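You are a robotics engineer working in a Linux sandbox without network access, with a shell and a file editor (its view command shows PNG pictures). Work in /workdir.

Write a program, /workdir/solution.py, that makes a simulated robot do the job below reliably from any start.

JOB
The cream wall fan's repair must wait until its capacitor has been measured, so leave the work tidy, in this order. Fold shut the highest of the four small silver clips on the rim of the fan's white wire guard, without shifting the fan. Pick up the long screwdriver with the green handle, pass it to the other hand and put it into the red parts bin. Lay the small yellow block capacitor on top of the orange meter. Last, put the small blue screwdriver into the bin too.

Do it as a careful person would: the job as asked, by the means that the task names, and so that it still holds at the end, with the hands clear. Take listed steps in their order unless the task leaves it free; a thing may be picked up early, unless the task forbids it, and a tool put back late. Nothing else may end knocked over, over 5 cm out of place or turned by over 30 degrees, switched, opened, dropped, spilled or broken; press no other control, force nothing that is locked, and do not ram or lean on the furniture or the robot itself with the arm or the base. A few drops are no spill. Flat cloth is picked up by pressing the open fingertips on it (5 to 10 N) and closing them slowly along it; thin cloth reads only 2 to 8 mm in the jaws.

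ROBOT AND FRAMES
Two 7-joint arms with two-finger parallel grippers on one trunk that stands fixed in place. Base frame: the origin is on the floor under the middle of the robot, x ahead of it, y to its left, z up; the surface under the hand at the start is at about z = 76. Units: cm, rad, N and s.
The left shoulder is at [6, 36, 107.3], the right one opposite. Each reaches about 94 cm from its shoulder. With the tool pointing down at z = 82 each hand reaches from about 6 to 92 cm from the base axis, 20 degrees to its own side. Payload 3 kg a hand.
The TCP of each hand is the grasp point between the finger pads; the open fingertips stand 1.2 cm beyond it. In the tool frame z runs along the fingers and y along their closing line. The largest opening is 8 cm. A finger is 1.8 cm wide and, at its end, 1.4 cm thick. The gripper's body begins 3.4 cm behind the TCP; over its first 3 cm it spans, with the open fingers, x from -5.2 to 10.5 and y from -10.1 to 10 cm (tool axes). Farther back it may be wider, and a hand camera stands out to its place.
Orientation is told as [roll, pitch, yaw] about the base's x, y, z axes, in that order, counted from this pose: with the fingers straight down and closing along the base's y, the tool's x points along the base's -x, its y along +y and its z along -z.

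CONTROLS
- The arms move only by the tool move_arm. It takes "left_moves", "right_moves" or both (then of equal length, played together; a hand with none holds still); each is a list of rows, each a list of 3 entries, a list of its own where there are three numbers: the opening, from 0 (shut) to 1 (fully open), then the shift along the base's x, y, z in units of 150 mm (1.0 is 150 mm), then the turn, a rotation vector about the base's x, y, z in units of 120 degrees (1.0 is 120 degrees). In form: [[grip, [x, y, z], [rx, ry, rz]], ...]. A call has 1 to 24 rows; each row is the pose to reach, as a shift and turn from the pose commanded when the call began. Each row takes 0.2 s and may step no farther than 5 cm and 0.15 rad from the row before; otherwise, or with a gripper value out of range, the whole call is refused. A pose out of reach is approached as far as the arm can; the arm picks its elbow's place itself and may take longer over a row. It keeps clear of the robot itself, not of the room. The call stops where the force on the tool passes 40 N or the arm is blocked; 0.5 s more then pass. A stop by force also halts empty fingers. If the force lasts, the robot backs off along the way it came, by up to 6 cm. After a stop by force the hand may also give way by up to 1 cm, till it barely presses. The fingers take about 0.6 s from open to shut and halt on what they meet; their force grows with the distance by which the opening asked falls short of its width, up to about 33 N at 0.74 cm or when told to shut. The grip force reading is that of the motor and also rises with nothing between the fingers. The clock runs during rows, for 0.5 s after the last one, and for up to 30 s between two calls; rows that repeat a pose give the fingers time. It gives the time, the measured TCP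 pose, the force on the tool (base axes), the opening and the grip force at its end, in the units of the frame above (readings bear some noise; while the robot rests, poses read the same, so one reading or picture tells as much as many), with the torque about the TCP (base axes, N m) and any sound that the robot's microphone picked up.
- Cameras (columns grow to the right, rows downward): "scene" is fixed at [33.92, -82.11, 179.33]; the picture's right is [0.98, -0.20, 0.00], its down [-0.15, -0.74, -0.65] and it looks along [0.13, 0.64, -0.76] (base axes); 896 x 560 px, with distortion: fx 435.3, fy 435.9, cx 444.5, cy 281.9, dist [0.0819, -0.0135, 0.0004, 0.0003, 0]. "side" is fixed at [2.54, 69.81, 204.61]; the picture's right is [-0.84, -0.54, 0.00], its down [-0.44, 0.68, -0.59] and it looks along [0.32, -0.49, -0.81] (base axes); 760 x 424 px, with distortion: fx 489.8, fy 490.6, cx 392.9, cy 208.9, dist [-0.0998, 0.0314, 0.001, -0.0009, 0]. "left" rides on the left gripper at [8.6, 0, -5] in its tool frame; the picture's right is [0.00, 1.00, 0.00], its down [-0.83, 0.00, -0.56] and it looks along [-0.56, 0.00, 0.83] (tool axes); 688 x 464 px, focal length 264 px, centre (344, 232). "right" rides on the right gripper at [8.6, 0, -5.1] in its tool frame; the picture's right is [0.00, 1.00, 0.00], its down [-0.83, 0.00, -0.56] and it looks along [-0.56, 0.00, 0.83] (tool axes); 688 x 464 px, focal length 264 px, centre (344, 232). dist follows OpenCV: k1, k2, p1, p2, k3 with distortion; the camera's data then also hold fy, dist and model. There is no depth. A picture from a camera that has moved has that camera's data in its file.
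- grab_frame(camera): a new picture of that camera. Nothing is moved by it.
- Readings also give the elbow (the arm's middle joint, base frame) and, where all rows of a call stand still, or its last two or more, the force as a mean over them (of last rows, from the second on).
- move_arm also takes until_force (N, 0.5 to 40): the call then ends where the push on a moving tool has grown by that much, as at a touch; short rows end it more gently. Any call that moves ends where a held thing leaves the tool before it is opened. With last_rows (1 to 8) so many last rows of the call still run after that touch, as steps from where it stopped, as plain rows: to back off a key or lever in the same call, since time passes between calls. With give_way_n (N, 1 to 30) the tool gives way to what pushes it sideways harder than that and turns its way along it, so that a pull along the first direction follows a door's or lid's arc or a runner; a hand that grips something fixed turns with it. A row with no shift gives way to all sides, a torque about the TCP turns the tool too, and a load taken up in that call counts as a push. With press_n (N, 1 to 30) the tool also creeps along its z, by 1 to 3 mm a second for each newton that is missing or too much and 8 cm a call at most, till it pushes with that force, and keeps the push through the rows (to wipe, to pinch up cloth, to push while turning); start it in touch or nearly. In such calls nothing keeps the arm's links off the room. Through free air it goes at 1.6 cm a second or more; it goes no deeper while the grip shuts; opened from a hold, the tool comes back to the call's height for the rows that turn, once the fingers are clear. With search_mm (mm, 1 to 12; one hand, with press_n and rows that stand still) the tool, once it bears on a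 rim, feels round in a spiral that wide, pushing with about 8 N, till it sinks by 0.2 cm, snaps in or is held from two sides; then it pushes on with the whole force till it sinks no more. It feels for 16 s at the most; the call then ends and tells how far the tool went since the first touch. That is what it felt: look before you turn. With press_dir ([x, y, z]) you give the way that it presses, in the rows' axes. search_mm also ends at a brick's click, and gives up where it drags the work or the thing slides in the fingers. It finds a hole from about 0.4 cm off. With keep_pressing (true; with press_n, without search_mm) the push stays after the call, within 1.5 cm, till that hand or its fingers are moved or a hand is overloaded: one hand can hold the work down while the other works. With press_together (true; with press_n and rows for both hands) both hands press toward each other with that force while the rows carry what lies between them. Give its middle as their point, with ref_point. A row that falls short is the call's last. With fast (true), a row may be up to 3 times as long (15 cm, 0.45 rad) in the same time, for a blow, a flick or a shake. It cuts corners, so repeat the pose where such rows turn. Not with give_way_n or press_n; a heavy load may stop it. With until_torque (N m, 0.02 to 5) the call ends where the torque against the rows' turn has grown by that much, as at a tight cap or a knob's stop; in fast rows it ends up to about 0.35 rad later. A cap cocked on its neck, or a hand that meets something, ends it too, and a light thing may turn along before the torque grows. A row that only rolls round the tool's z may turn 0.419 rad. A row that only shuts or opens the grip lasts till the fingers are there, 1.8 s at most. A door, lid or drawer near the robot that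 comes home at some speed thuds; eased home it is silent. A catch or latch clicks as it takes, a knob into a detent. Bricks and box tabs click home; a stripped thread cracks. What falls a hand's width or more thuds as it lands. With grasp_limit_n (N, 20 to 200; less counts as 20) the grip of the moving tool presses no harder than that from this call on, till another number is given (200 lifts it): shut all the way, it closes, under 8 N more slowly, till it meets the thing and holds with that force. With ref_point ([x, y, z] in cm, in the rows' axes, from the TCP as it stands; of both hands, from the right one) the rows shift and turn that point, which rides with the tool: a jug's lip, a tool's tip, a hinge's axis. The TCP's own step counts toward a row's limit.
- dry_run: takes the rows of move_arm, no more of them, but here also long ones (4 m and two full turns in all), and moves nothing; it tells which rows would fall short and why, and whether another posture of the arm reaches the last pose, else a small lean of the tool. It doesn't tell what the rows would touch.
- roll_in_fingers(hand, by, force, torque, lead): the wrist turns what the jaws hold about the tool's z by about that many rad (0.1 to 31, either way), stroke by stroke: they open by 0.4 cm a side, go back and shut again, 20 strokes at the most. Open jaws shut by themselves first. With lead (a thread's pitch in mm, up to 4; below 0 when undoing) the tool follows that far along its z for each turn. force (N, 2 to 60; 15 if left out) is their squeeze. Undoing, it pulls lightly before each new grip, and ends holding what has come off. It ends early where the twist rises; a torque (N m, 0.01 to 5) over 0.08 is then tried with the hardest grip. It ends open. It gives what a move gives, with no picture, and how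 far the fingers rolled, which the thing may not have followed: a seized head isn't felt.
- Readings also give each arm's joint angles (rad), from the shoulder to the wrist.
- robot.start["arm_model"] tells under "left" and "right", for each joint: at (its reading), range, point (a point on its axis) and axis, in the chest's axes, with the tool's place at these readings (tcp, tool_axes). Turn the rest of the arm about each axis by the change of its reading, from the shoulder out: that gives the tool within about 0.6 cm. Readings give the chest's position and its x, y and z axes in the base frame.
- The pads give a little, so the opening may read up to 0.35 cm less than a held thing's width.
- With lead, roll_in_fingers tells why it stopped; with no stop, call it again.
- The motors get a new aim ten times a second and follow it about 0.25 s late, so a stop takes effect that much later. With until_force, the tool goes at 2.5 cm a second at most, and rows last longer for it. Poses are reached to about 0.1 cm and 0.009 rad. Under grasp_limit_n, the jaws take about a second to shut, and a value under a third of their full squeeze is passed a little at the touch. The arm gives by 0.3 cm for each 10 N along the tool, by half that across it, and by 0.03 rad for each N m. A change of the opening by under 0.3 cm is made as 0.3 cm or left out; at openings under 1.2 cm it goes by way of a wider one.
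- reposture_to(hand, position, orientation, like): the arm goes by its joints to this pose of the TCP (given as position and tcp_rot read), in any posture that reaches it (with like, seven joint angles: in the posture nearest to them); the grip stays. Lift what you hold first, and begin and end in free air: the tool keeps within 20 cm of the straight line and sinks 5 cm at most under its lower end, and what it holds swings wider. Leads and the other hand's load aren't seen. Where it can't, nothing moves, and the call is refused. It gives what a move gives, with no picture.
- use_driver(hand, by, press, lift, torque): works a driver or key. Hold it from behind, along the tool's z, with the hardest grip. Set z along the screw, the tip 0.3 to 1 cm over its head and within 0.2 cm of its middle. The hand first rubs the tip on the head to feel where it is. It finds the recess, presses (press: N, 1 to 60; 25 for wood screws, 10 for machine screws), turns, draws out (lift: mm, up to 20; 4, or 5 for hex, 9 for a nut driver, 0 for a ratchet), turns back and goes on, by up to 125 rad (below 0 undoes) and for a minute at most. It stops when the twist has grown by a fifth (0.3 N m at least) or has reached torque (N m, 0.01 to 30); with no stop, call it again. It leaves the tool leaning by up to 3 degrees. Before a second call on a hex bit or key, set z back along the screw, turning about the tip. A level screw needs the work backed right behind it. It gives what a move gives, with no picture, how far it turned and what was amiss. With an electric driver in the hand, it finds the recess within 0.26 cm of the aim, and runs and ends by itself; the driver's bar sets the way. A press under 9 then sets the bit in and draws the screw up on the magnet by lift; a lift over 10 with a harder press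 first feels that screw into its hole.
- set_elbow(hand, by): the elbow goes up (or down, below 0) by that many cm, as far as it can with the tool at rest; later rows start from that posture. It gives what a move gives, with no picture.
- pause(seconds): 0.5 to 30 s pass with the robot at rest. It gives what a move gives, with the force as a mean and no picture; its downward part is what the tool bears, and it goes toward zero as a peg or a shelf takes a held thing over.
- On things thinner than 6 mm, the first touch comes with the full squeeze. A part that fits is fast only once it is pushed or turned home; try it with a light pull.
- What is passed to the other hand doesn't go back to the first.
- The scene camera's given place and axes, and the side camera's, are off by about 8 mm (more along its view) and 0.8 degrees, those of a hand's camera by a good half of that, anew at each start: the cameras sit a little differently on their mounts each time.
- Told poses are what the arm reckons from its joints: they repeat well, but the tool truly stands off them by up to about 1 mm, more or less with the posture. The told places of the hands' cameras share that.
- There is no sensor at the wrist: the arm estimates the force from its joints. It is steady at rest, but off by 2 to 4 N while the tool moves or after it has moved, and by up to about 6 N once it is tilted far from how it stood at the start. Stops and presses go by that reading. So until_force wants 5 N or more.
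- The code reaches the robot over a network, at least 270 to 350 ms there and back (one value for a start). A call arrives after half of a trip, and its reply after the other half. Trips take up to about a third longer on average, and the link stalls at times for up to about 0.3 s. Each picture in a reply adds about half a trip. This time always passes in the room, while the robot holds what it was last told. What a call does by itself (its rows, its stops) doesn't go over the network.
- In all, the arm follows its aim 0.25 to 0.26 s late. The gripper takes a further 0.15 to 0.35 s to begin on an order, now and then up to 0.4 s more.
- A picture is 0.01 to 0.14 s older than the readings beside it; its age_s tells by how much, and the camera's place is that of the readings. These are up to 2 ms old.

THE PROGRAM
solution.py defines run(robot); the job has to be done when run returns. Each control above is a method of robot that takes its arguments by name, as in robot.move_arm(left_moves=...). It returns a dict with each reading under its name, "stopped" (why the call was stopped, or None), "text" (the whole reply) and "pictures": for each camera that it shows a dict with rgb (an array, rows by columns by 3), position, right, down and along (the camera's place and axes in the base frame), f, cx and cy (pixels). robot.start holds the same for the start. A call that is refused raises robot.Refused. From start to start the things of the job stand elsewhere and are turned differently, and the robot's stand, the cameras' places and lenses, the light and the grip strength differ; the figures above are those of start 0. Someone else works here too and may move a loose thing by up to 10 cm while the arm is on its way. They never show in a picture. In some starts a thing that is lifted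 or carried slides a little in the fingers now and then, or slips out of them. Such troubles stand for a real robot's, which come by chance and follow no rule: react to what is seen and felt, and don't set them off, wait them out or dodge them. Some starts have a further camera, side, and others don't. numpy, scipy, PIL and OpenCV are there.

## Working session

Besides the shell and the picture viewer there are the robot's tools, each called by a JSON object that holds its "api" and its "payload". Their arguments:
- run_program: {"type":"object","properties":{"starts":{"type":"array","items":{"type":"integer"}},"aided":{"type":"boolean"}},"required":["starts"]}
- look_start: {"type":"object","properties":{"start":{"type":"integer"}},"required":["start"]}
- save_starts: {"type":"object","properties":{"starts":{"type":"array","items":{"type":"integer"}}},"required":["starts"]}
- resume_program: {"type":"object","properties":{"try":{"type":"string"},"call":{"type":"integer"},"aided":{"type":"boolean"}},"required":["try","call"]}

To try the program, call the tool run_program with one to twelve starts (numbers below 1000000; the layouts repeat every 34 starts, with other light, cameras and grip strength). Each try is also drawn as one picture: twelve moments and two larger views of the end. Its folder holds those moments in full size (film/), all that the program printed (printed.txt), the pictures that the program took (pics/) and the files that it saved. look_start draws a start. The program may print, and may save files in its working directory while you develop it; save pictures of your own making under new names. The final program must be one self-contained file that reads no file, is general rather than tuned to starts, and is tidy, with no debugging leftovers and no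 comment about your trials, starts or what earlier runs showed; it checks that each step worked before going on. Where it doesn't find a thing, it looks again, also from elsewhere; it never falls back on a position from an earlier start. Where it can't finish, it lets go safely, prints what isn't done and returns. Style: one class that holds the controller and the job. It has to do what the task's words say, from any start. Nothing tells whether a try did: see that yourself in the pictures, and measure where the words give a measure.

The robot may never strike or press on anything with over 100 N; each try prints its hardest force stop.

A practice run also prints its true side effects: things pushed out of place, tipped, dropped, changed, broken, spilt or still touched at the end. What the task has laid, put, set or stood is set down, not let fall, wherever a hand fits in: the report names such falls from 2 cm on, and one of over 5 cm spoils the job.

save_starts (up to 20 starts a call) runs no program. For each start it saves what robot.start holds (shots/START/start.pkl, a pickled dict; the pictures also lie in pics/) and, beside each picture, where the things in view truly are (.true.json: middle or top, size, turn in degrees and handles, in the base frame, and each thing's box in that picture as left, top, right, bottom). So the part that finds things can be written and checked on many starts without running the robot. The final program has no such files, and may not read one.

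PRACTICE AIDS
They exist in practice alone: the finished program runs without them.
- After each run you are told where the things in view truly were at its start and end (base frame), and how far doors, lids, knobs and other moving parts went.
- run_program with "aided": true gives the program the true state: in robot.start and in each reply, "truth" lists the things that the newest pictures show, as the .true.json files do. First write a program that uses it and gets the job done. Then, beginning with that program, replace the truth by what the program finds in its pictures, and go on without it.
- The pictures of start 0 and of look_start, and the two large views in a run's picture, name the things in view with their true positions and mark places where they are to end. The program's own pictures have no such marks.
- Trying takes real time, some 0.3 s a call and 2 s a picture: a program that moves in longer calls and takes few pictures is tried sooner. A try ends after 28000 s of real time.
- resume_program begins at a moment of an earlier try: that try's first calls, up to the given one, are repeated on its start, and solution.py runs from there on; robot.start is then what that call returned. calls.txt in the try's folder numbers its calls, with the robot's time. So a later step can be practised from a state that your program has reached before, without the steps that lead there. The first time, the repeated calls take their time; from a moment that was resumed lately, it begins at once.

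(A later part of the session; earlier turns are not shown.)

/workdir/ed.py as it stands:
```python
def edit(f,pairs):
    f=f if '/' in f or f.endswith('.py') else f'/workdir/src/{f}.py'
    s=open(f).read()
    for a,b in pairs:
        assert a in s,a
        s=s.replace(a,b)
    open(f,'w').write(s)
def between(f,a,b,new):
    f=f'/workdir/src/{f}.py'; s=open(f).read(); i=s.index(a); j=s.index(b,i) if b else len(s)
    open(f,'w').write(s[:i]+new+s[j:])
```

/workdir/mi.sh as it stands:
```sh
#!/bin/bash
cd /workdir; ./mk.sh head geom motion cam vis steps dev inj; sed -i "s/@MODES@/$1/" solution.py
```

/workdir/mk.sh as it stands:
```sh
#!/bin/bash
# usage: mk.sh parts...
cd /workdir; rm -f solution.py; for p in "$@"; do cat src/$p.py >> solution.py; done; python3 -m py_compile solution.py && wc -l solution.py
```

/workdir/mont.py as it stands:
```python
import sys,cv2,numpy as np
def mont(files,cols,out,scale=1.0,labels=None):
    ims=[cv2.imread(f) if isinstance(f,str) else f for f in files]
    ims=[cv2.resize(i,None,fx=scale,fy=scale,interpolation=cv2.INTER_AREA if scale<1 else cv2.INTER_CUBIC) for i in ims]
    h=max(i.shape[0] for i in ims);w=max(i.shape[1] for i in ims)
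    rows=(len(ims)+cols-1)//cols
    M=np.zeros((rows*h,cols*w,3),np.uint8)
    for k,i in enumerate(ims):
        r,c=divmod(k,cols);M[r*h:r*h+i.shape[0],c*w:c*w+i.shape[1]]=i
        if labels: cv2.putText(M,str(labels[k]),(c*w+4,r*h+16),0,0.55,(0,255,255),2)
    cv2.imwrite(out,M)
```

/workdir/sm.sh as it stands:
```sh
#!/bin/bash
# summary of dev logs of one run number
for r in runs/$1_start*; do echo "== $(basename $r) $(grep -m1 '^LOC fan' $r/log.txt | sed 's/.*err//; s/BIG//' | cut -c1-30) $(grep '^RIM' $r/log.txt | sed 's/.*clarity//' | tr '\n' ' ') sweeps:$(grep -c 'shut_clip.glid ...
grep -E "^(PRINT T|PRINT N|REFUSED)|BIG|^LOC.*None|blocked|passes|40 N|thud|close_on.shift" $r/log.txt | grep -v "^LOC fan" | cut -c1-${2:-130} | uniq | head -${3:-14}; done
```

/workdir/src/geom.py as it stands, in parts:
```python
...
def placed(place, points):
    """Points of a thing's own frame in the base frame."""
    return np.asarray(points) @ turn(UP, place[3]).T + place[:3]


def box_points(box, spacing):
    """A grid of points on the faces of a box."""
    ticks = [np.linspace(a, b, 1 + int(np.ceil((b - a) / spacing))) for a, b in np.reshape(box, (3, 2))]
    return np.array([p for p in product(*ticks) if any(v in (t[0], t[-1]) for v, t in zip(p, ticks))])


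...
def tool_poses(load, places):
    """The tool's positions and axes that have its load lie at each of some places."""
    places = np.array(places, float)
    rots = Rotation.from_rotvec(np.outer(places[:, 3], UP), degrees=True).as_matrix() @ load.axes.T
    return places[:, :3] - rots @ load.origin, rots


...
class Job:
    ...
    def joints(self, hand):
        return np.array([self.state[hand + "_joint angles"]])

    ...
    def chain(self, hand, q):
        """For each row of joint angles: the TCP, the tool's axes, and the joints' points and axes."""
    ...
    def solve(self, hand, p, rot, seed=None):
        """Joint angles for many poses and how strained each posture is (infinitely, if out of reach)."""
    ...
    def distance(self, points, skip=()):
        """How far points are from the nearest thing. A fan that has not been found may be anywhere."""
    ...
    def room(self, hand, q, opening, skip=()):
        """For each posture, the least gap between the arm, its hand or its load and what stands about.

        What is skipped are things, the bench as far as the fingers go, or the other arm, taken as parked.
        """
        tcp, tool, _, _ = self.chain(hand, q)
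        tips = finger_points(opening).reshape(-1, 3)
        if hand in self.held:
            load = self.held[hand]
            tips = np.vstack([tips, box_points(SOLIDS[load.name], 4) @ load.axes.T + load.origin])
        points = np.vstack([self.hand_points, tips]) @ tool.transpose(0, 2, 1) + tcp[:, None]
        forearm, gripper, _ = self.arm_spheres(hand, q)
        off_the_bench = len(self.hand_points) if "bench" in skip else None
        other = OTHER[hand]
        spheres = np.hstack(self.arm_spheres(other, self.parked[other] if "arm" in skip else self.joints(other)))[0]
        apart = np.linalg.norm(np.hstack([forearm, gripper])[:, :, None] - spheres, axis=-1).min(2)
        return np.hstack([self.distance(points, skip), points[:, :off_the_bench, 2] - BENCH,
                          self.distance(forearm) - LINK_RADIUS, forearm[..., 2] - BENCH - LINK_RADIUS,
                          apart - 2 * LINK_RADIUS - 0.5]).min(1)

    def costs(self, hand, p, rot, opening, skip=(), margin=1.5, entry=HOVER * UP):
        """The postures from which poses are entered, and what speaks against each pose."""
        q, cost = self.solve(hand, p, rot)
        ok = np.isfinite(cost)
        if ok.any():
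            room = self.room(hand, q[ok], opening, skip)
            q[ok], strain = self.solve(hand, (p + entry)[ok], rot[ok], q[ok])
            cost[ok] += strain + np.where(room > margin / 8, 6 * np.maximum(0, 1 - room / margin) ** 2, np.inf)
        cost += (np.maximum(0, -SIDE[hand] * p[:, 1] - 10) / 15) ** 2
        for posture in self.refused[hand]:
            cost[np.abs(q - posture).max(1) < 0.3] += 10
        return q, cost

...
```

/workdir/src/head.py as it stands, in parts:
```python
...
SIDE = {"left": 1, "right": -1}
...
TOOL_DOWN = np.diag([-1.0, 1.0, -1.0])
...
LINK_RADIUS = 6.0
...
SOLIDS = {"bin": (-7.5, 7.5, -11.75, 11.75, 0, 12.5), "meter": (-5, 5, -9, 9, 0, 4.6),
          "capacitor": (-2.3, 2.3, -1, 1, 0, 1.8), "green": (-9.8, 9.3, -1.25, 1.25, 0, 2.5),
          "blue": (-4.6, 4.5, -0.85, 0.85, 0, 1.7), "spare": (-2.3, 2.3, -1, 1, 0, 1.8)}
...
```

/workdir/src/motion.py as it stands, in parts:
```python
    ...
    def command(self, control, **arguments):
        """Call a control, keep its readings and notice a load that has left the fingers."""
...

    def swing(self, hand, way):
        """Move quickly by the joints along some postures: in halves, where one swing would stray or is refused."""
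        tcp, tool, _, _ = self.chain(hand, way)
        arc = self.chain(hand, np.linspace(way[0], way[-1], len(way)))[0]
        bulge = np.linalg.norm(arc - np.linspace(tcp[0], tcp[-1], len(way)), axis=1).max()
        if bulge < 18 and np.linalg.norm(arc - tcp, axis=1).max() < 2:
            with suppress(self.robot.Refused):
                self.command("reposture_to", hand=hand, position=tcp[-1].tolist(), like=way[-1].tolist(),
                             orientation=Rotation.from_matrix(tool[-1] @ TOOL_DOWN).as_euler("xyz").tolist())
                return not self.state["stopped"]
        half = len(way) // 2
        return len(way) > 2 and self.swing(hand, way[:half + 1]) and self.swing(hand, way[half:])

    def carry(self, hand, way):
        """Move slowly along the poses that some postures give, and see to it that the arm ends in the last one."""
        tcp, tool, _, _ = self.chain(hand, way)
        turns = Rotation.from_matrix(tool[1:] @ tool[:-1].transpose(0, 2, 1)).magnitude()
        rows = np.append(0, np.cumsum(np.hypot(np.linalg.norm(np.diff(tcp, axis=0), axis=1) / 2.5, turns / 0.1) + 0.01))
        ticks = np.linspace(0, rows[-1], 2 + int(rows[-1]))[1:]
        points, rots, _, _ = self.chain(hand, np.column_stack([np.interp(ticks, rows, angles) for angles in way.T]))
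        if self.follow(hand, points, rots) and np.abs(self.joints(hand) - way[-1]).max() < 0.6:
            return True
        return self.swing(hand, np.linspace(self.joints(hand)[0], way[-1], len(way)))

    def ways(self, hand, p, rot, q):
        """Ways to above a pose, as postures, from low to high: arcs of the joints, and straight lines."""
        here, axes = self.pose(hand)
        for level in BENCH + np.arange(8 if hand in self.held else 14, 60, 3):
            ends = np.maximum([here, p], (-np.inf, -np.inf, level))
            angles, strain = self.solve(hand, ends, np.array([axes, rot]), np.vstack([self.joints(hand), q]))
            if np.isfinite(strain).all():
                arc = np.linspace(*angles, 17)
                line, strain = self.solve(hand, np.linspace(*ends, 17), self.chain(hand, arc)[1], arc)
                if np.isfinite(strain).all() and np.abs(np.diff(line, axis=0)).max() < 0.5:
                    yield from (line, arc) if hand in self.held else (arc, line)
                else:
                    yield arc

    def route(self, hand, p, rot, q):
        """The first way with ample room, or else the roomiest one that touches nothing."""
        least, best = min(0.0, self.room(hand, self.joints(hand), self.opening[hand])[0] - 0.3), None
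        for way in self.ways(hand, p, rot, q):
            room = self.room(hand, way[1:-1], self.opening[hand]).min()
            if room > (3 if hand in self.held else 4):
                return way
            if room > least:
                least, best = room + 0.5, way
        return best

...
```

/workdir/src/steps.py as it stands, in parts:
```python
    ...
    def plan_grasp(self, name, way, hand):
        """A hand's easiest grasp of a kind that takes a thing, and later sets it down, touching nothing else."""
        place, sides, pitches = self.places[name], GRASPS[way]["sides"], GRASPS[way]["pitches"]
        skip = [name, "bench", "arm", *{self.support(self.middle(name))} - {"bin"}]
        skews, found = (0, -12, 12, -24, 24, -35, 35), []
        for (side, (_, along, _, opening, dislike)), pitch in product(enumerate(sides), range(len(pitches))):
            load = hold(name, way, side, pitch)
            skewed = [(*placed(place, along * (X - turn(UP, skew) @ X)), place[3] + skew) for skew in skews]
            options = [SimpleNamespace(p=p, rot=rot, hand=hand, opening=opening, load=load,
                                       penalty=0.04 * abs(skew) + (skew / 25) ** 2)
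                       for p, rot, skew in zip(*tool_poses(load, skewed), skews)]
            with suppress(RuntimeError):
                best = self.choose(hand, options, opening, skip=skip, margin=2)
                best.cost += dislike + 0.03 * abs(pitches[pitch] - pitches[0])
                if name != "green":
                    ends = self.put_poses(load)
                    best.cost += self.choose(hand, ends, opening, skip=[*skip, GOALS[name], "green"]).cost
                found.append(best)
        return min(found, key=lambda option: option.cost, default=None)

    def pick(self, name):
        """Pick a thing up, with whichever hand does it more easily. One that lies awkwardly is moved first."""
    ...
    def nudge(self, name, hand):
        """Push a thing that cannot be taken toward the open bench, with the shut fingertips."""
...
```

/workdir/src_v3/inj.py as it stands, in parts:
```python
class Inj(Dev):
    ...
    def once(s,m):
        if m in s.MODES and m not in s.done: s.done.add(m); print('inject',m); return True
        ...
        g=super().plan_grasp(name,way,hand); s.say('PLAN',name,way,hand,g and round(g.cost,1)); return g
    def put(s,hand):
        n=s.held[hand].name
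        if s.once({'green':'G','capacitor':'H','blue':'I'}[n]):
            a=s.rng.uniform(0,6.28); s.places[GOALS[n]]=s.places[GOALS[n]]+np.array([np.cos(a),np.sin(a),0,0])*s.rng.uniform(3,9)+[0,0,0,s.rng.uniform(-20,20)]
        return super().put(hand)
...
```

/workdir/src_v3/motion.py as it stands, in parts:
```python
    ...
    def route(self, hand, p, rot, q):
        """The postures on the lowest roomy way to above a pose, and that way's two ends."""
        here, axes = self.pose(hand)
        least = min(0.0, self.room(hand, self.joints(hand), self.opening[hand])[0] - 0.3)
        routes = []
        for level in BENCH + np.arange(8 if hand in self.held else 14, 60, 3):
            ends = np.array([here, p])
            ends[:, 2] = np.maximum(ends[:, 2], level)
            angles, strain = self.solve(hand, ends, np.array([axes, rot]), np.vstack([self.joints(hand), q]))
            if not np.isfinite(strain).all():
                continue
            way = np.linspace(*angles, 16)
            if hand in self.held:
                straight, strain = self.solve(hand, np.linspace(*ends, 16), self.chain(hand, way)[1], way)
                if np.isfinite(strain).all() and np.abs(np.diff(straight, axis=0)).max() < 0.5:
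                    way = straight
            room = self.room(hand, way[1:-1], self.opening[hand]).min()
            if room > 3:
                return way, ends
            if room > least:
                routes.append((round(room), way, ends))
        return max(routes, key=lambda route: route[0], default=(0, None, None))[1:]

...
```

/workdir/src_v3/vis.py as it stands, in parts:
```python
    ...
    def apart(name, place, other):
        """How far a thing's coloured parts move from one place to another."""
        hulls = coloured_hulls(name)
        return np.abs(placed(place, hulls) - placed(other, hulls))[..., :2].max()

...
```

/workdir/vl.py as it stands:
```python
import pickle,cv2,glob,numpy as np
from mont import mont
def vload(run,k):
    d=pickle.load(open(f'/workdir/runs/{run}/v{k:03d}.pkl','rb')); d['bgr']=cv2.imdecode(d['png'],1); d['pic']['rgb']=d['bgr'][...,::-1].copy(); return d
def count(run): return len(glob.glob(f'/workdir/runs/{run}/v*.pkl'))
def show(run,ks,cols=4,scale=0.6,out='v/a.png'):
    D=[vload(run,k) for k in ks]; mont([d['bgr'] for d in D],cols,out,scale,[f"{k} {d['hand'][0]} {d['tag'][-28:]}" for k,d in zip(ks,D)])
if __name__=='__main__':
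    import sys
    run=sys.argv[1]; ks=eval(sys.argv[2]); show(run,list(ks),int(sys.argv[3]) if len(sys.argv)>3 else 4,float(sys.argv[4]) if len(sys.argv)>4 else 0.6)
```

```bash
cd /workdir; cat > e31.py <<'E'
from ed import *
between('motion','    def swing(','    def carry(','''    def swing(self, hand, way):
        """Move quickly by the joints: in one arc where that is roomy and fairly straight, or else half by half."""
        arc = np.linspace(way[0], way[-1], len(way))
        tcp, tool, _, _ = self.chain(hand, arc)
        bulge = np.linalg.norm(tcp - np.linspace(tcp[0], tcp[-1], len(way)), axis=1).max()
        on_arc, on_way = [self.room(hand, postures, self.opening[hand]).min() for postures in (arc, way)]
        if bulge < 18 and on_arc > min(4, on_way - 0.5):
            with suppress(self.robot.Refused):
                self.command("reposture_to", hand=hand, position=tcp[-1].tolist(), like=way[-1].tolist(),
                             orientation=Rotation.from_matrix(tool[-1] @ TOOL_DOWN).as_euler("xyz").tolist())
                return not self.state["stopped"]
        half = len(way) // 2
        return len(way) > 2 and self.swing(hand, way[:half + 1]) and self.swing(hand, way[half:])

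''')
edit('motion',[('''from low to high: arcs of the joints, and straight lines."""''','''from low to high: straight lines, and arcs of the joints."""'''),
('''                    yield from (line, arc) if hand in self.held else (arc, line)
                else:
                    yield arc
''','''                    yield line
                yield arc
'''),
('if room > (3 if hand in self.held else 4):','if room > 3:')])
edit('geom',[('''        apart = np.linalg.norm(np.hstack([forearm, gripper])[:, :, None] - spheres, axis=-1).min(2)
''','''        apart = [np.linalg.norm(own[:, :, None] - spheres, axis=-1).min(2) - LINK_RADIUS - 0.5
                 for own in (np.hstack([forearm, gripper]), points[:, len(self.hand_points):])]
'''),
('''                          apart - 2 * LINK_RADIUS - 0.5]).min(1)''','''                          apart[0] - LINK_RADIUS, apart[1]]).min(1)'''),
('''            q[ok], strain = self.solve(hand, (p + entry)[ok], rot[ok], q[ok])
''','''            q[ok], strain = self.solve(hand, (p + entry)[ok], rot[ok], q[ok])
            room = np.minimum(room, self.room(hand, q[ok], opening, skip))
''')])
edit('steps',[('''        skews, found = (0, -12, 12, -24, 24, -35, 35), []
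''','''        skews, outline, found = (0, -12, 12, -24, 24, -35, 35), box_points(SOLIDS[name], 2), []
'''),
('''            options = [SimpleNamespace(p=p, rot=rot, hand=hand, opening=opening, load=load,
                                       penalty=0.04 * abs(skew) + (skew / 25) ** 2)
                       for p, rot, skew in zip(*tool_poses(load, skewed), skews)]
''','''            gaps = [self.distance(placed(turned, outline), skip).min() for turned in np.array(skewed)]
            options = [SimpleNamespace(p=p, rot=rot, hand=hand, opening=opening, load=load,
                                       penalty=0.04 * abs(skew) + (skew / 25) ** 2)
                       for p, rot, skew, gap in zip(*tool_poses(load, skewed), skews, gaps) if gap >= min(gaps[0], 1)]
'''),
('''        """A hand's easiest grasp of a kind that takes a thing, and later sets it down, touching nothing else."""
''','''        """A hand's easiest grasp of a kind that takes a thing, and later sets it down, touching nothing else.

        The fingers may close somewhat askew, and so turn the thing, where it has the room for that.
        """
''')])
E
python3 e31.py; cat t28.py
```

```text
from t26 import *
class Stop(Exception): pass
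for kind in sys.argv[2:]:
    c=collections.Counter(); bad=[]; aside=[]; t=time.time()
    for s,j,name in cases(kind,int(sys.argv[1])):
        if kind=='green_giver': j.keeper='right'
        if kind=='blue_wall':
            rng=np.random.default_rng(int(j.places[name][3]*100)); b=j.places['bin']; g=rng.uniform(1,7); k=rng.choice([-1,1])
            loc=[k*(7.5+g),rng.uniform(-10,10),0] if rng.random()<.6 else [rng.uniform(-6,6),k*(11.75+g),0]
            xy=placed(b,loc); j.places[name]=np.array([*xy,b[3]+(90 if abs(loc[0])>7.5 else 0)+rng.choice([0,180])+rng.normal()*5])
            if xy[0]<edge(j)[0]+1: continue
        for h,q in (('left',[-1.1,-0.2,0,1.9,0,1.5,-1.1]),('right',[-1.1,-0.2,0,1.9,0,1.5,-1.1])): j.state=dict(j.state); j.state[h+'_joint angles']=q
        j.park=lambda h:None; log=[]
        def take(g): log.append('take'); g.load.width=2; j.held[g.hand]=g.load; j.keeper=g.hand if name=='green' else None; del j.places[name]
        def travel(h,p,R,q):
            f=sys._getframe(1); log.append(f.f_code.co_name)
            if log[-1]=='set_aside':
                l=j.held[h]; j.held={}; o=p-8*UP+R@l.origin; d=R@l.axes[:,0]; j.places[name]=np.array([*o,np.degrees(np.arctan2(d[1],d[0]))])
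                g=j.plan_grasp(name,j.usual_grasp(name),h); aside.append((round(f.f_locals['best'].cost,1),g and round(g.cost,1)))
            else: j.places[name]=j.places[name]+np.append(8*f.f_locals['best'].way,0)
            raise RuntimeError('moved')
        j.take=take; j.travel=travel; P=j.places[name].copy()
        for k in range(5):
            try: j.pick(name); break
            except RuntimeError as e:
                if str(e)!='moved': log.append('FAIL'); bad.append((s,P[[0,1,3]].round().astype(int).tolist(),len(log),round(float(j.distance(j.middle(name)[None]+UP,[name])[0]),1))); break
        c[' '.join(log)]+=1
        if len(log)>6: print('LOOP',s,P.round())
    print(kind,dict(c),'%.0fs'%(time.time()-t),bad[:20],'aside worst',sorted([(float(a),b and float(b)) for a,b in aside],key=lambda a:-a[0])[:6])
```

```bash
cd /workdir; python3 - <<'E'
from ed import *
edit('inj',[('''    def put(s,hand):''','''    def pick(s,name):
        if name in('blue','capacitor') and s.once({'blue':'N','capacitor':'M'}[name]):
            s.nudge(name,max(SIDE,key=lambda hand: SIDE[hand]*s.places[name][1])); raise RuntimeError('nudged')
        return super().pick(name)
    def put(s,hand):''')])
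E
./mi.sh ABMN; awk 'length>120{print FILENAME": "FNR}' src/{head,geom,motion,cam,vis,steps}.py
```

```text
1273 solution.py
```

{"api": "run_program", "payload": {"starts": [32,15], "aided": true}}

```text
start 32: the program ran to its end; ended at 762 s after 276 calls; force stops 1, the hardest at 40 N; side effects: none; picture: runs/029_start32/film.png
truly, at the start (base frame, cm): upper loop-side guard clip middle [73.3, 27.7, 106.0], turned to 80.0 degrees (shut 0.0, open 80.0); green screwdriver middle [78.2, -25.2, 77.4], turned 11.0 degrees; odds bin middle [30.0, -17.8, 82.2], turned 73.0 degrees; old capacitor middle [35.0, -0.6, 76.9], turned 89.0 degrees; capacitor meter middle [39.9, 39.3, 78.3], turned 102.0 degrees; small blue screwdriver middle [31.6, -39.1, 76.8], turned 134.0 degrees
truly, at the end (base frame, cm): green screwdriver middle [27.1, -16.0, 77.6], turned -10.0 degrees; odds bin middle [27.4, -15.8, 82.2], turned 80.0 degrees; old capacitor middle [39.6, 39.6, 80.5], turned 101.0 degrees; capacitor meter middle [39.9, 39.3, 78.3], turned 102.0 degrees; small blue screwdriver middle [29.4, -18.7, 77.7], turned 83.0 degrees
truly, parts that move: upper loop-side guard clip turns from 0 (shut) to 80 (open) degrees: 80 at the start, 0.1 to 80 on the way, 0.1 at the end; fan head turns from 0 (shut) to 35 (open) degrees: 0.1 at the start, 0.1 to 0.1 on the way, 0.1 at the end; fan rotor turns from 0 (shut) to 360 (open) degrees: -0 at the start, -0 to -0 on the way, -0 at the end; fan tilt joint turns from 0 (shut) to 25 (open) degrees: -0 at the start, -0 to -0 on the way, -0 at the end; pliers handle turns from 0 (shut) to 32 (open) degrees: 0.2 at the start, 0.2 to 0.4 on the way, 0.4 at the end; meter test key slides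 from 0 (shut) to 2 (open) mm: -0 at the start, -0 to -0 on the way, -0 at the end; meter needle turns from 0 (shut) to 90 (open) degrees: 0 at the start, 0 to 0 on the way, 0 at the end; upper neck-side guard clip turns from 0 (shut) to 80 (open) degrees: 80 at the start, 80 to 80 on the way, 80 at the end
inject B
Trying to pass the green screwdriver over and put it in the bin: the green left the right hand.
inject A
Trying to pass the green screwdriver over and put it in the bin: the green left the left hand.
Trying to pass the green screwdriver over and put it in the bin: the green had to be moved into the open first.
Trying to pass the green screwdriver over and put it in the bin: the green had to be moved into the open first.
inject M
Trying to lay the capacitor on the meter: nudged.
Trying to lay the capacitor on the meter: the capacitor is not between the fingers.
inject N
Trying to put the blue screwdriver in the bin: nudged.
Trying to put the blue screwdriver in the bin: the blue is not between the fingers.
All done.

start 15: the program ran to its end; ended at 328 s after 120 calls; force stops 0; side effects: green screwdriver was dropped, not set down; green screwdriver was let fall 26 cm into its place; picture: runs/029_start15/film.png
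truly, at the start (base frame, cm): upper loop-side guard clip middle [78.3, 32.6, 106.0], turned to 80.0 degrees (shut 0.0, open 80.0); green screwdriver middle [83.2, -20.3, 77.4], turned 11.0 degrees; odds bin middle [43.0, -21.0, 82.2], turned -5.0 degrees; old capacitor middle [25.7, 6.2, 76.9], turned -146.0 degrees; capacitor meter middle [30.6, 29.0, 78.3], turned 38.0 degrees; small blue screwdriver middle [29.8, -25.0, 76.8], turned -62.0 degrees
truly, at the end (base frame, cm): green screwdriver middle [61.6, -47.6, 77.4], turned -71.0 degrees; odds bin middle [42.9, -21.0, 82.2], turned -5.0 degrees; old capacitor middle [25.7, 6.2, 76.9], turned -146.0 degrees; capacitor meter middle [30.6, 29.0, 78.3], turned 38.0 degrees; small blue screwdriver middle [29.8, -25.0, 76.8], turned -62.0 degrees
truly, parts that move: upper loop-side guard clip turns from 0 (shut) to 80 (open) degrees: 80 at the start, 0.1 to 80 on the way, 0.1 at the end; fan head turns from 0 (shut) to 35 (open) degrees: 0.1 at the start, 0.1 to 0.1 on the way, 0.1 at the end; pliers handle turns from 0 (shut) to 32 (open) degrees: 0.2 at the start, 0.2 to 0.6 on the way, 0.6 at the end; meter test key slides from 0 (shut) to 2 (open) mm: -0 at the start, -0 to -0 on the way, -0 at the end; meter needle turns from 0 (shut) to 90 (open) degrees: 0 at the start, 0 to 0 on the way, 0 at the end; fan rotor turns from 0 (shut) to 360 (open) degrees: -0 at the start, -0.1 to -0 on the way, -0.1 at the end; fan tilt joint turns from 0 (shut) to 25 (open) degrees: -0 at the start, -0 to -0 on the way, -0 at the end; upper neck-side guard clip turns from 0 (shut) to 80 (open) degrees: 80 at the start, 80 to 80 on the way, 80 at the end
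inject B
Trying to pass the green screwdriver over and put it in the bin: the green left the right hand.
inject A
Trying to pass the green screwdriver over and put it in the bin: the green left the left hand.
Trying to pass the green screwdriver over and put it in the bin: the left hand has no clear way there.
Trying to pass the green screwdriver over and put it in the bin: the left hand has no clear way there.
Trying to pass the green screwdriver over and put it in the bin: the left hand has no clear way there.
Trying to pass the green screwdriver over and put it in the bin: the left hand has no clear way there.
Trying to pass the green screwdriver over and put it in the bin: the left hand has no clear way there.
Not done: pass the green screwdriver over and put it in the bin; lay the capacitor on the meter; put the blue screwdriver in the bin.
```

```bash
cd /workdir; ./sm.sh 029; sed -n '/inject A/,/STEP lay the cap/p' runs/029_start32/log.txt | cut -c1-200 | grep -v "^  \[pic" | grep -E "nudge|LOC|PLAN|40 N|PRINT" | head -40; sed -n '/inject M/,$p' runs/029_start32/log.txt | cut -c1-200 | grep -E "nudge|LOC|PLAN|40 N|PRINT|STILL" ; echo; sed -n '/pic 2[6-9]/,$p' runs/029_start15/log.txt | cut -c1-200 | head -40
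```

```text
== 029_start15  [0.58, -0.23, 0.0, -0.99] [(0  1.17 [-0.   -0.08  0.08]  sweeps:4
PRINT Trying to pass the green screwdriver over and put it in the bin: the green left the right hand.
  217 pick.pick.take.close_on.shift.glide r [66.6, -24.5, 78.3] F[0, 1, 1] w5.53 q[0.1, 0.7, 0.0, 1.9, 0.8, 0.8, 0.9] 
  221 pick.pick.take.close_on.close_on.shift.glide r [66.6, -24.6, 78.5] F[-1, 0, 0] w5.5 q[0.1, 0.7, 0.0, 1.9, 0.8, 0.8, 0.9] 
PRINT Trying to pass the green screwdriver over and put it in the bin: the green left the left hand.
PRINT Trying to pass the green screwdriver over and put it in the bin: the left hand has no clear way there.
PRINT Not done: pass the green screwdriver over and put it in the bin; lay the capacitor on the meter; put the blue screwdriver in
== 029_start32  [0.54, -0.78, 0.0, -1.6]  [(0  1.27 [-0.11 -0.06  0.16]  sweeps:4
PRINT Trying to pass the green screwdriver over and put it in the bin: the green left the right hand.
PRINT Trying to pass the green screwdriver over and put it in the bin: the green left the left hand.
PRINT Trying to pass the green screwdriver over and put it in the bin: the green had to be moved into the open first.
STILL bin score 0.80 apart 3.29 err [2.42, -2.08, 0.0, -6.09] BIG
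PRINT Trying to lay the capacitor on the meter: nudged.
STILL capacitor score 0.00 apart 25.41 err [8.47, -1.52, 0.0, -0.03] BIG
PRINT Trying to lay the capacitor on the meter: the capacitor is not between the fingers.
PRINT Trying to put the blue screwdriver in the bin: nudged.
PRINT Trying to put the blue screwdriver in the bin: the blue is not between the fingers.
PRINT inject A
PRINT Trying to pass the green screwdriver over and put it in the bin: the green left the left hand.
LOC green [46.3, -21.7, 76.0, 282.1] err [0.04, -0.05, 0.0, 0.06] [(1.05, 46, -22, 282), (1.05, 46, -22, -78), (1.05, 46, -22, 282)]
PLAN green shaft left None
PLAN green makeshift left None
  293 pick.pick.nudge.park.travel.swing r [30.0, -78.0, 124.0] F[0, 2, 0] w7.94 q[-1.1, -0.2, 0.0, 1.9, 0.0, 1.5, -1.1] 
  297 pick.pick.nudge.travel.swing.swing l [39.4, 22.4, 107.9] F[-2, 1, 0] w0.0 q[0.2, -0.7, 0.0, 2.8, 0.6, 0.9, 0.3] 
  301 pick.pick.nudge.travel.swing.swing l [48.7, -33.1, 91.9] F[0, 0, 0] w0.0 q[0.9, 0.9, 0.1, 1.2, 1.0, 0.9, 1.4] 
  302 pick.pick.nudge.grip l [48.8, -33.1, 91.9] F[0, 0, 1] w0.0 q[0.9, 0.9, 0.1, 1.2, 1.0, 0.9, 1.4] 
  308 pick.pick.nudge.glide l [48.8, -33.1, 80.2] F[-1, 0, 1] w0.0 q[0.9, 1.2, 0.1, 1.1, 1.0, 0.9, 1.3] 
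  310 pick.pick.nudge.glide l [48.8, -33.1, 77.8] F[-1, 0, 1] w0.0 q[0.9, 1.2, 0.1, 1.0, 1.0, 0.9, 1.3] 
  316 pick.pick.nudge.shift.glide l [46.8, -23.7, 77.9] F[0, -1, 2] w0.0 q[0.7, 0.9, 0.1, 1.5, 1.1, 0.8, 1.0] 
  317 pick.pick.nudge.shift.glide l [46.6, -23.4, 77.8] F[-1, 0, 0] w0.0 q[0.8, 0.9, 0.1, 1.5, 1.2, 0.8, 1.0] 
  319 pick.pick.nudge.shift.glide l [46.9, -24.3, 91.8] F[-1, 1, -1] w0.0 q[0.8, 0.7, 0.1, 1.6, 1.0, 0.9, 1.2] 
PRINT Trying to pass the green screwdriver over and put it in the bin: the green had to be moved into the open first.
LOC green [44.7, -13.6, 76.0, 283.1] err [0.07, -0.25, 0.0, 0.13] [(1.02, 45, -14, 283), (1.02, 45, -14, 283), (1.02, 45, -14, 283)]
PLAN green shaft left None
PLAN green makeshift left 3.2
LOC green [44.6, -13.5, 76.0, 283.1] err [-0.02, -0.12, 0.0, 0.08] [(0.98, 45, -14, 283), (0.77, 42, -4, 464)]
PRINT Trying to pass the green screwdriver over and put it in the bin: the green had to be moved into the open first.
LOC green [52.0, 14.9, 76.0, 89.9] err [0.09, 0.03, 0.0, -0.11] [(1.04, 52, 15, 90), (0.83, 52, 5, 270)]
PLAN green shaft left 0.1
LOC green [52.0, 14.9, 76.0, 90.0] err [0.05, 0.04, 0.0, 0.0] [(0.94, 52, 15, 90), (0.7, 52, 5, 270)]
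LOC bin [27.4, -15.9, 76.0, 440.1] err [-0.0, -0.1, 0.0, 0.09] [(0.78, 27, -16, 440), (0.78, 27, -16, 80), (0.78, 27, -16, 440)]
LOC bin [27.4, -15.9, 76.0, 440.2] err [0.01, -0.09, 0.0, 0.16] [(0.75, 27, -16, 440), (0.75, 27, -16, 440), (0.75, 27, -16, 440)]
LOC bin [27.5, -15.9, 76.0, 799.6] err [0.1, -0.15, 0.0, -0.36] [(0.92, 28, -16, 800), (0.92, 27, -16, 440), (0.88, 25, -16, 620)]
LOC green [27.3, -16.0, 76.7, -9.7] err [0.11, -0.0, 0.3, 0.26] [(0.84, 27, -16, -10), (0.75, 18, -14, 170)]
PRINT inject M
  498 pick.nudge.travel.swing r [35.0, -5.6, 91.9] F[1, 1, 0] w7.94 q[0.9, 0.3, 0.0, 2.1, -0.3, 1.6, -0.2] 
  500 pick.nudge.grip r [35.0, -5.6, 91.8] F[0, 2, 2] w0.0 q[0.9, 0.3, 0.0, 2.1, -0.3, 1.6, -0.2] 
  505 pick.nudge.glide r [35.0, -5.6, 79.9] F[2, 2, 1] w0.0 q[0.9, 0.6, 0.0, 2.1, -0.3, 1.3, -0.2] 
  507 pick.nudge.glide r [35.1, -5.5, 78.2] F[2, 1, 0] w0.0 q[0.9, 0.6, 0.0, 2.0, -0.3, 1.3, -0.2] stopped in row 4 (right hand): the force on the tool changed by as muc
  508 pick.nudge.shift.glide r [35.0, -5.6, 78.6] F[1, 2, 0] w0.0 q[0.9, 0.6, 0.0, 2.1, -0.3, 1.3, -0.2] 
  511 pick.nudge.shift.glide r [35.0, -3.3, 78.6] F[2, 2, 0] w0.0 q[0.9, 0.6, 0.0, 2.0, -0.3, 1.3, -0.2] stopped in row 8 (right hand): the force on the tool changed by as muc
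  513 pick.nudge.shift.glide r [35.0, -4.3, 92.6] F[1, 2, 0] w0.0 q[0.9, 0.3, 0.1, 2.0, -0.3, 1.6, -0.2] 
PRINT Trying to lay the capacitor on the meter: nudged.
LOC capacitor [35.0, -0.6, 76.0, 87.6] err [0.03, -0.04, 0.0, -0.36] [(0.97, 35, -1, 88)]
PLAN capacitor capacitor left 1.0
PLAN capacitor capacitor right 5.7
LOC capacitor [35.0, -0.7, 76.0, 88.0] err [-0.03, -0.12, 0.0, -0.03] [(0.9, 35, -1, 88)]
STILL capacitor score 0.00 apart 25.41 err [8.47, -1.52, 0.0, -0.03] BIG
PRINT Trying to lay the capacitor on the meter: the capacitor is not between the fingers.
LOC capacitor [26.5, 0.8, 76.0, 87.9] err [-0.02, -0.05, 0.0, -0.11] [(0.91, 26, 1, 88), (0.91, 26, 1, 87), (0.91, 26, 1, 88)]
PLAN capacitor capacitor left 1.2
PLAN capacitor capacitor right 5.3
LOC capacitor [26.4, 0.8, 76.0, 88.4] err [-0.06, -0.12, 0.0, 0.36] [(0.91, 26, 1, 88)]
STILL capacitor score 0.83 apart 0.10 err [-0.06, -0.12, 0.0, 0.36]
STILL meter score 0.90 apart 0.26 err [0.01, -0.09, 0.0, -0.53]
LOC meter [39.9, 39.2, 76.0, 102.0] err [-0.03, -0.08, 0.0, -0.02] [(0.83, 40, 39, 102), (0.39, 36, 38, 303)]
LOC capacitor [39.6, 39.3, 79.6, 99.2] err [-0.08, -0.02, 0.0, -1.76] [(0.96, 40, 39, 99)]
LOC blue [31.8, -39.2, 76.0, 494.5] err [0.16, -0.13, 0.0, 0.49] [(0.91, 32, -39, 494), (0.75, 35, -42, 675)]
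PRINT inject N
  630 pick.nudge.travel.swing r [36.7, -44.1, 91.9] F[0, 1, 3] w7.99 q[-0.2, -0.2, -0.0, 2.7, 0.0, 1.1, 0.0] 
  632 pick.nudge.grip r [36.6, -44.1, 91.9] F[1, 0, 1] w0.0 q[-0.2, -0.2, -0.0, 2.7, 0.0, 1.1, 0.0] 
  638 pick.nudge.glide r [36.6, -44.2, 80.3] F[-1, 1, 1] w0.0 q[-0.2, 0.2, -0.0, 2.7, 0.0, 0.7, -0.0] 
  640 pick.nudge.glide r [36.6, -44.1, 77.8] F[0, 1, 3] w0.0 q[-0.2, 0.2, -0.0, 2.7, 0.0, 0.7, 0.0] 
  645 pick.nudge.shift.glide r [30.1, -37.5, 77.8] F[-1, 1, 1] w0.0 q[-0.2, 0.1, 0.1, 2.9, 0.1, 0.5, 0.1] 
  647 pick.nudge.shift.glide r [29.6, -37.0, 77.8] F[0, 1, -1] w0.0 q[-0.2, 0.1, 0.1, 2.9, 0.1, 0.5, 0.1] 
  649 pick.nudge.shift.glide r [30.3, -37.7, 91.8] F[0, 1, 1] w0.0 q[-0.2, -0.4, 0.1, 2.9, 0.1, 1.1, 0.1] 
PRINT Trying to put the blue screwdriver in the bin: nudged.
LOC blue [24.0, -36.6, 76.0, 524.7] err [0.21, -0.05, 0.0, -1.32] [(0.86, 24, -37, 525), (0.86, 24, -37, 166), (0.71, 28, -38, 346)]
PLAN blue blue left 7.8
PLAN blue blue right 7.0
LOC bin [27.5, -15.9, 76.0, 1160.0] err [0.08, -0.08, 0.0, -0.0] [(0.92, 27, -16, 1160), (0.92, 27, -16, 800), (0.89, 26, -16, 980)]
LOC blue [23.8, -36.6, 76.0, 525.9] err [0.0, -0.06, 0.0, -0.12] [(0.92, 24, -37, 526), (0.76, 28, -37, 707)]
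STILL blue score -0.04 apart 3.28 err [0.0, -0.06, 8.02, -0.12]
PRINT Trying to put the blue screwdriver in the bin: the blue is not between the fingers.
LOC blue [24.0, -36.6, 76.0, 526.7] err [0.2, -0.11, 0.0, 0.7] [(0.87, 24, -37, 527), (0.72, 28, -38, 706)]
PLAN blue blue left 7.7
PLAN blue blue right 5.7
LOC bin [27.5, -15.9, 76.0, 1160.0] err [0.1, -0.12, 0.0, 0.0] [(0.92, 28, -16, 1160), (0.92, 27, -16, 1520), (0.89, 26, -16, 1340)]
LOC blue [23.9, -36.6, 76.0, 525.4] err [0.06, -0.05, 0.0, -0.65] [(0.91, 24, -37, 525), (0.76, 28, -38, 707)]
STILL blue score 0.78 apart 0.20 err [0.06, -0.05, 0.0, -0.65]
STILL bin score 0.83 apart 0.64 err [0.1, -0.12, 0.0, 0.0]
LOC bin [27.5, -15.9, 76.0, 1160.1] err [0.08, -0.08, 0.0, 0.12] [(0.9, 27, -16, 1160), (0.86, 25, -16, 1340), (0.51, 24, -11, 1250)]
LOC blue [29.6, -18.6, 76.7, 441.8] err [0.16, 0.13, 0.3, -1.18] [(0.69, 29, -19, 83), (0.69, 30, -19, 442), (0.69, 29, -19, 87)]
PRINT All done.

  [pic 26 right pick.pick.take.still_there]
STILL green score 0.80 apart 0.12 err [0.04, 0.02, 0.5, 0.54]
  213 pick.pick.take.close_on.grip r [66.8, -24.5, 79.0] F[-2, 4, 21] w2.44 q[0.1, 0.7, 0.0, 1.9, 0.8, 0.8, 0.9] 
  216 pick.pick.take.close_on.grip r [66.8, -24.5, 79.0] F[0, 2, 2] w5.53 q[0.1, 0.7, 0.0, 1.9, 0.8, 0.8, 0.9] 
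  217 pick.pick.take.close_on.shift.glide r [66.6, -24.5, 78.3] F[0, 1, 1] w5.53 q[0.1, 0.7, 0.0, 1.9, 0.8, 0.8, 0.9] 
  219 pick.pick.take.close_on.close_on.grip r [66.6, -24.5, 78.3] F[-1, 1, 0] w2.5 q[0.1, 0.7, 0.0, 1.9, 0.8, 0.8, 0.9] 
  220 pick.pick.take.close_on.close_on.grip r [66.6, -24.5, 78.3] F[0, 0, 0] w5.5 q[0.1, 0.7, 0.0, 1.9, 0.8, 0.8, 0.9] 
  221 pick.pick.take.close_on.close_on.shift.glide r [66.6, -24.6, 78.5] F[-1, 0, 0] w5.5 q[0.1, 0.7, 0.0, 1.9, 0.8, 0.8, 0.9] 
  224 pick.pick.take.close_on.close_on.close_on.grip r [66.6, -24.5, 78.5] F[-1, 0, 0] w2.5 q[0.1, 0.7, 0.0, 1.9, 0.8, 0.8, 0.9] 
  226 pick.pick.take.shift.glide r [66.6, -24.6, 84.5] F[-1, 0, -2] w2.5 q[0.1, 0.6, 0.0, 1.9, 0.7, 0.8, 1.0] 
  [pic 27 right hand_over.check_load.check_load]
LOAD True [ 0. -0.  0.] 0 [-0.4  0.   0.3]
  234 hand_over.travel.carry.carry r [65.3, -26.0, 86.4] F[-1, 0, -1] w2.5 q[-0.0, 0.7, -0.0, 1.6, 0.8, 1.5, 1.7] 
  237 hand_over.travel.swing.swing l [47.8, 35.6, 107.8] F[0, 0, -1] w0.0 q[-0.2, -0.6, -0.0, 2.7, 1.0, 0.8, -0.7] 
  240 hand_over.travel.swing.swing l [65.8, -6.9, 91.5] F[0, 0, 0] w0.0 q[0.6, 0.6, 0.1, 1.7, 1.8, 0.3, -0.1] 
  241 hand_over.grip l [65.8, -6.9, 91.5] F[-1, 0, 0] w5.01 q[0.6, 0.6, 0.1, 1.8, 1.8, 0.3, -0.1] 
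  [pic 28 right hand_over.check_load.check_load]
  [pic 29 left hand_over.check_load.check_load]
LOAD True [-0.1  0.   0.1] -1 [-0.3  0.1  0.1]
  248 hand_over.glide l [68.8, -13.2, 86.0] F[-2, -1, 0] w5.01 q[0.6, 0.9, 0.1, 1.4, 1.8, 0.3, 0.0] 
  249 hand_over.grip l [68.8, -13.2, 85.9] F[-3, 0, 0] w0.44 q[0.6, 0.9, 0.1, 1.4, 1.8, 0.3, 0.0] 
  251 hand_over.release.grip r [65.3, -26.0, 86.4] F[-1, 0, 1] w4.1 q[-0.0, 0.7, -0.0, 1.6, 0.8, 1.5, 1.7] 
  252 hand_over.release.shift.glide r [66.4, -27.8, 88.0] F[-1, 1, 1] w4.1 q[-0.0, 0.8, -0.1, 1.5, 0.7, 1.5, 1.8] 
  254 hand_over.release.shift.glide r [68.9, -32.0, 92.0] F[0, 1, 2] w4.1 q[-0.1, 0.8, -0.1, 1.4, 0.7, 1.7, 1.8] 
  259 put.put.park.travel.swing r [29.9, -78.0, 124.0] F[0, 0, -1] w4.1 q[-1.1, -0.2, 0.0, 1.9, 0.0, 1.5, -1.1] 
  262 put.put.travel.shift.glide l [68.9, -13.2, 105.0] F[-2, 0, -1] w0.44 q[0.7, 0.6, -0.0, 1.6, 1.3, 0.4, 0.6] 
PRINT inject A
  264 put.put.travel.carry.carry l [61.3, -22.2, 106.4] F[-1, 0, -1] w0.44 q[0.8, 0.6, -0.0, 1.5, 1.0, 0.6, 0.3] 
  268 put.put.travel.carry.drop.grip l [61.3, -22.2, 106.4] F[-1, -1, 0] w0.0 q[0.8, 0.6, -0.0, 1.5, 1.0, 0.6, 0.3] 
PRINT Trying to pass the green screwdriver over and put it in the bin: the green left the left hand.
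  271 find.look_at.park.travel.swing.swing l [45.6, 27.9, 115.2] F[-1, 2, -2] w0.0 q[0.1, -0.7, 0.0, 2.6, 0.4, 0.9, -0.2] 
  274 find.look_at.park.travel.swing.swing l [29.9, 78.0, 124.0] F[2, 0, 0] w0.0 q[-1.1, -0.2, 0.0, 1.9, 0.0, 1.5, -1.1] 
  278 find.look_at.travel.swing r [59.6, -29.6, 104.3] F[0, -1, -1] w4.1 q[0.1, 0.2, -0.0, 1.8, 0.0, 1.5, 0.1] 
  280 find.look_at.grip r [59.6, -29.6, 104.4] F[0, 0, -1] w8.0 q[0.1, 0.2, -0.0, 1.8, 0.0, 1.5, 0.1] 
  [pic 30 right find.look_at]
LOC green [61.7, -47.6, 76.0, 288.7] err [0.11, -0.04, -0.2, -0.26] [(1.07, 62, -48, 289), (1.07, 62, -48, 289), (0.81, 59, -38, 109)]
  285 find.look_at.travel.swing r [66.7, -43.6, 104.3] F[-1, 0, 0] w8.0 q[-0.1, 0.4, -0.0, 1.5, -0.0, 1.6, -0.1] 
  [pic 31 right find.look_at]
LOC green [61.7, -47.6, 76.0, 289.1] err [0.07, -0.04, -0.2, 0.13] [(1.06, 62, -48, 289), (0.81, 58, -38, 469)]
PLAN green shaft left None
```

```bash
cd /workdir; grep -n -B4 -A4 "passed its" runs/029_start32/log.txt | cut -c1-200; python3 vl.py 029_start15 "[25,26,27,29]" 2 0.8
```

```text
275-  602 put.put.travel.carry.carry l [39.5, 39.2, 85.6] F[0, -1, -1] w1.93 q[0.4, -0.1, -0.6, 2.9, -0.2, 0.3, -1.3] 
276-  [pic 51 left put.put.still_there]
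277-STILL meter score 0.90 apart 0.26 err [0.01, -0.09, 0.0, -0.53]
278-  605 put.put.lower.glide l [39.5, 39.1, 82.2] F[-1, 0, 1] w1.93 q[0.5, 0.0, -0.6, 2.9, 0.0, 0.2, -1.5] 
279:  608 put.put.lower.glide l [39.6, 39.2, 81.4] F[-1, 0, 0] w1.93 q[0.5, 0.1, -0.5, 2.9, 0.2, 0.2, -1.6] stopped in row 8 (left hand): the force on the tool passed its limit a
280-  609 put.put.lower.shift.glide l [39.6, 39.2, 81.5] F[-1, 0, -1] w1.93 q[0.5, 0.1, -0.5, 2.9, 0.2, 0.2, -1.6] 
281-  610 put.put.release.grip l [39.6, 39.2, 81.5] F[-1, 0, -1] w3.53 q[0.5, 0.1, -0.5, 2.9, 0.2, 0.2, -1.6] 
282-  612 put.put.release.shift.glide l [39.6, 39.2, 83.4] F[-1, -1, -2] w3.53 q[0.5, -0.0, -0.6, 2.9, -0.1, 0.3, -1.4] 
283-  613 put.put.release.shift.glide l [39.6, 39.1, 87.8] F[-1, 0, -2] w3.53 q[0.4, -0.2, -0.5, 2.9, -0.3, 0.4, -1.3] 
```

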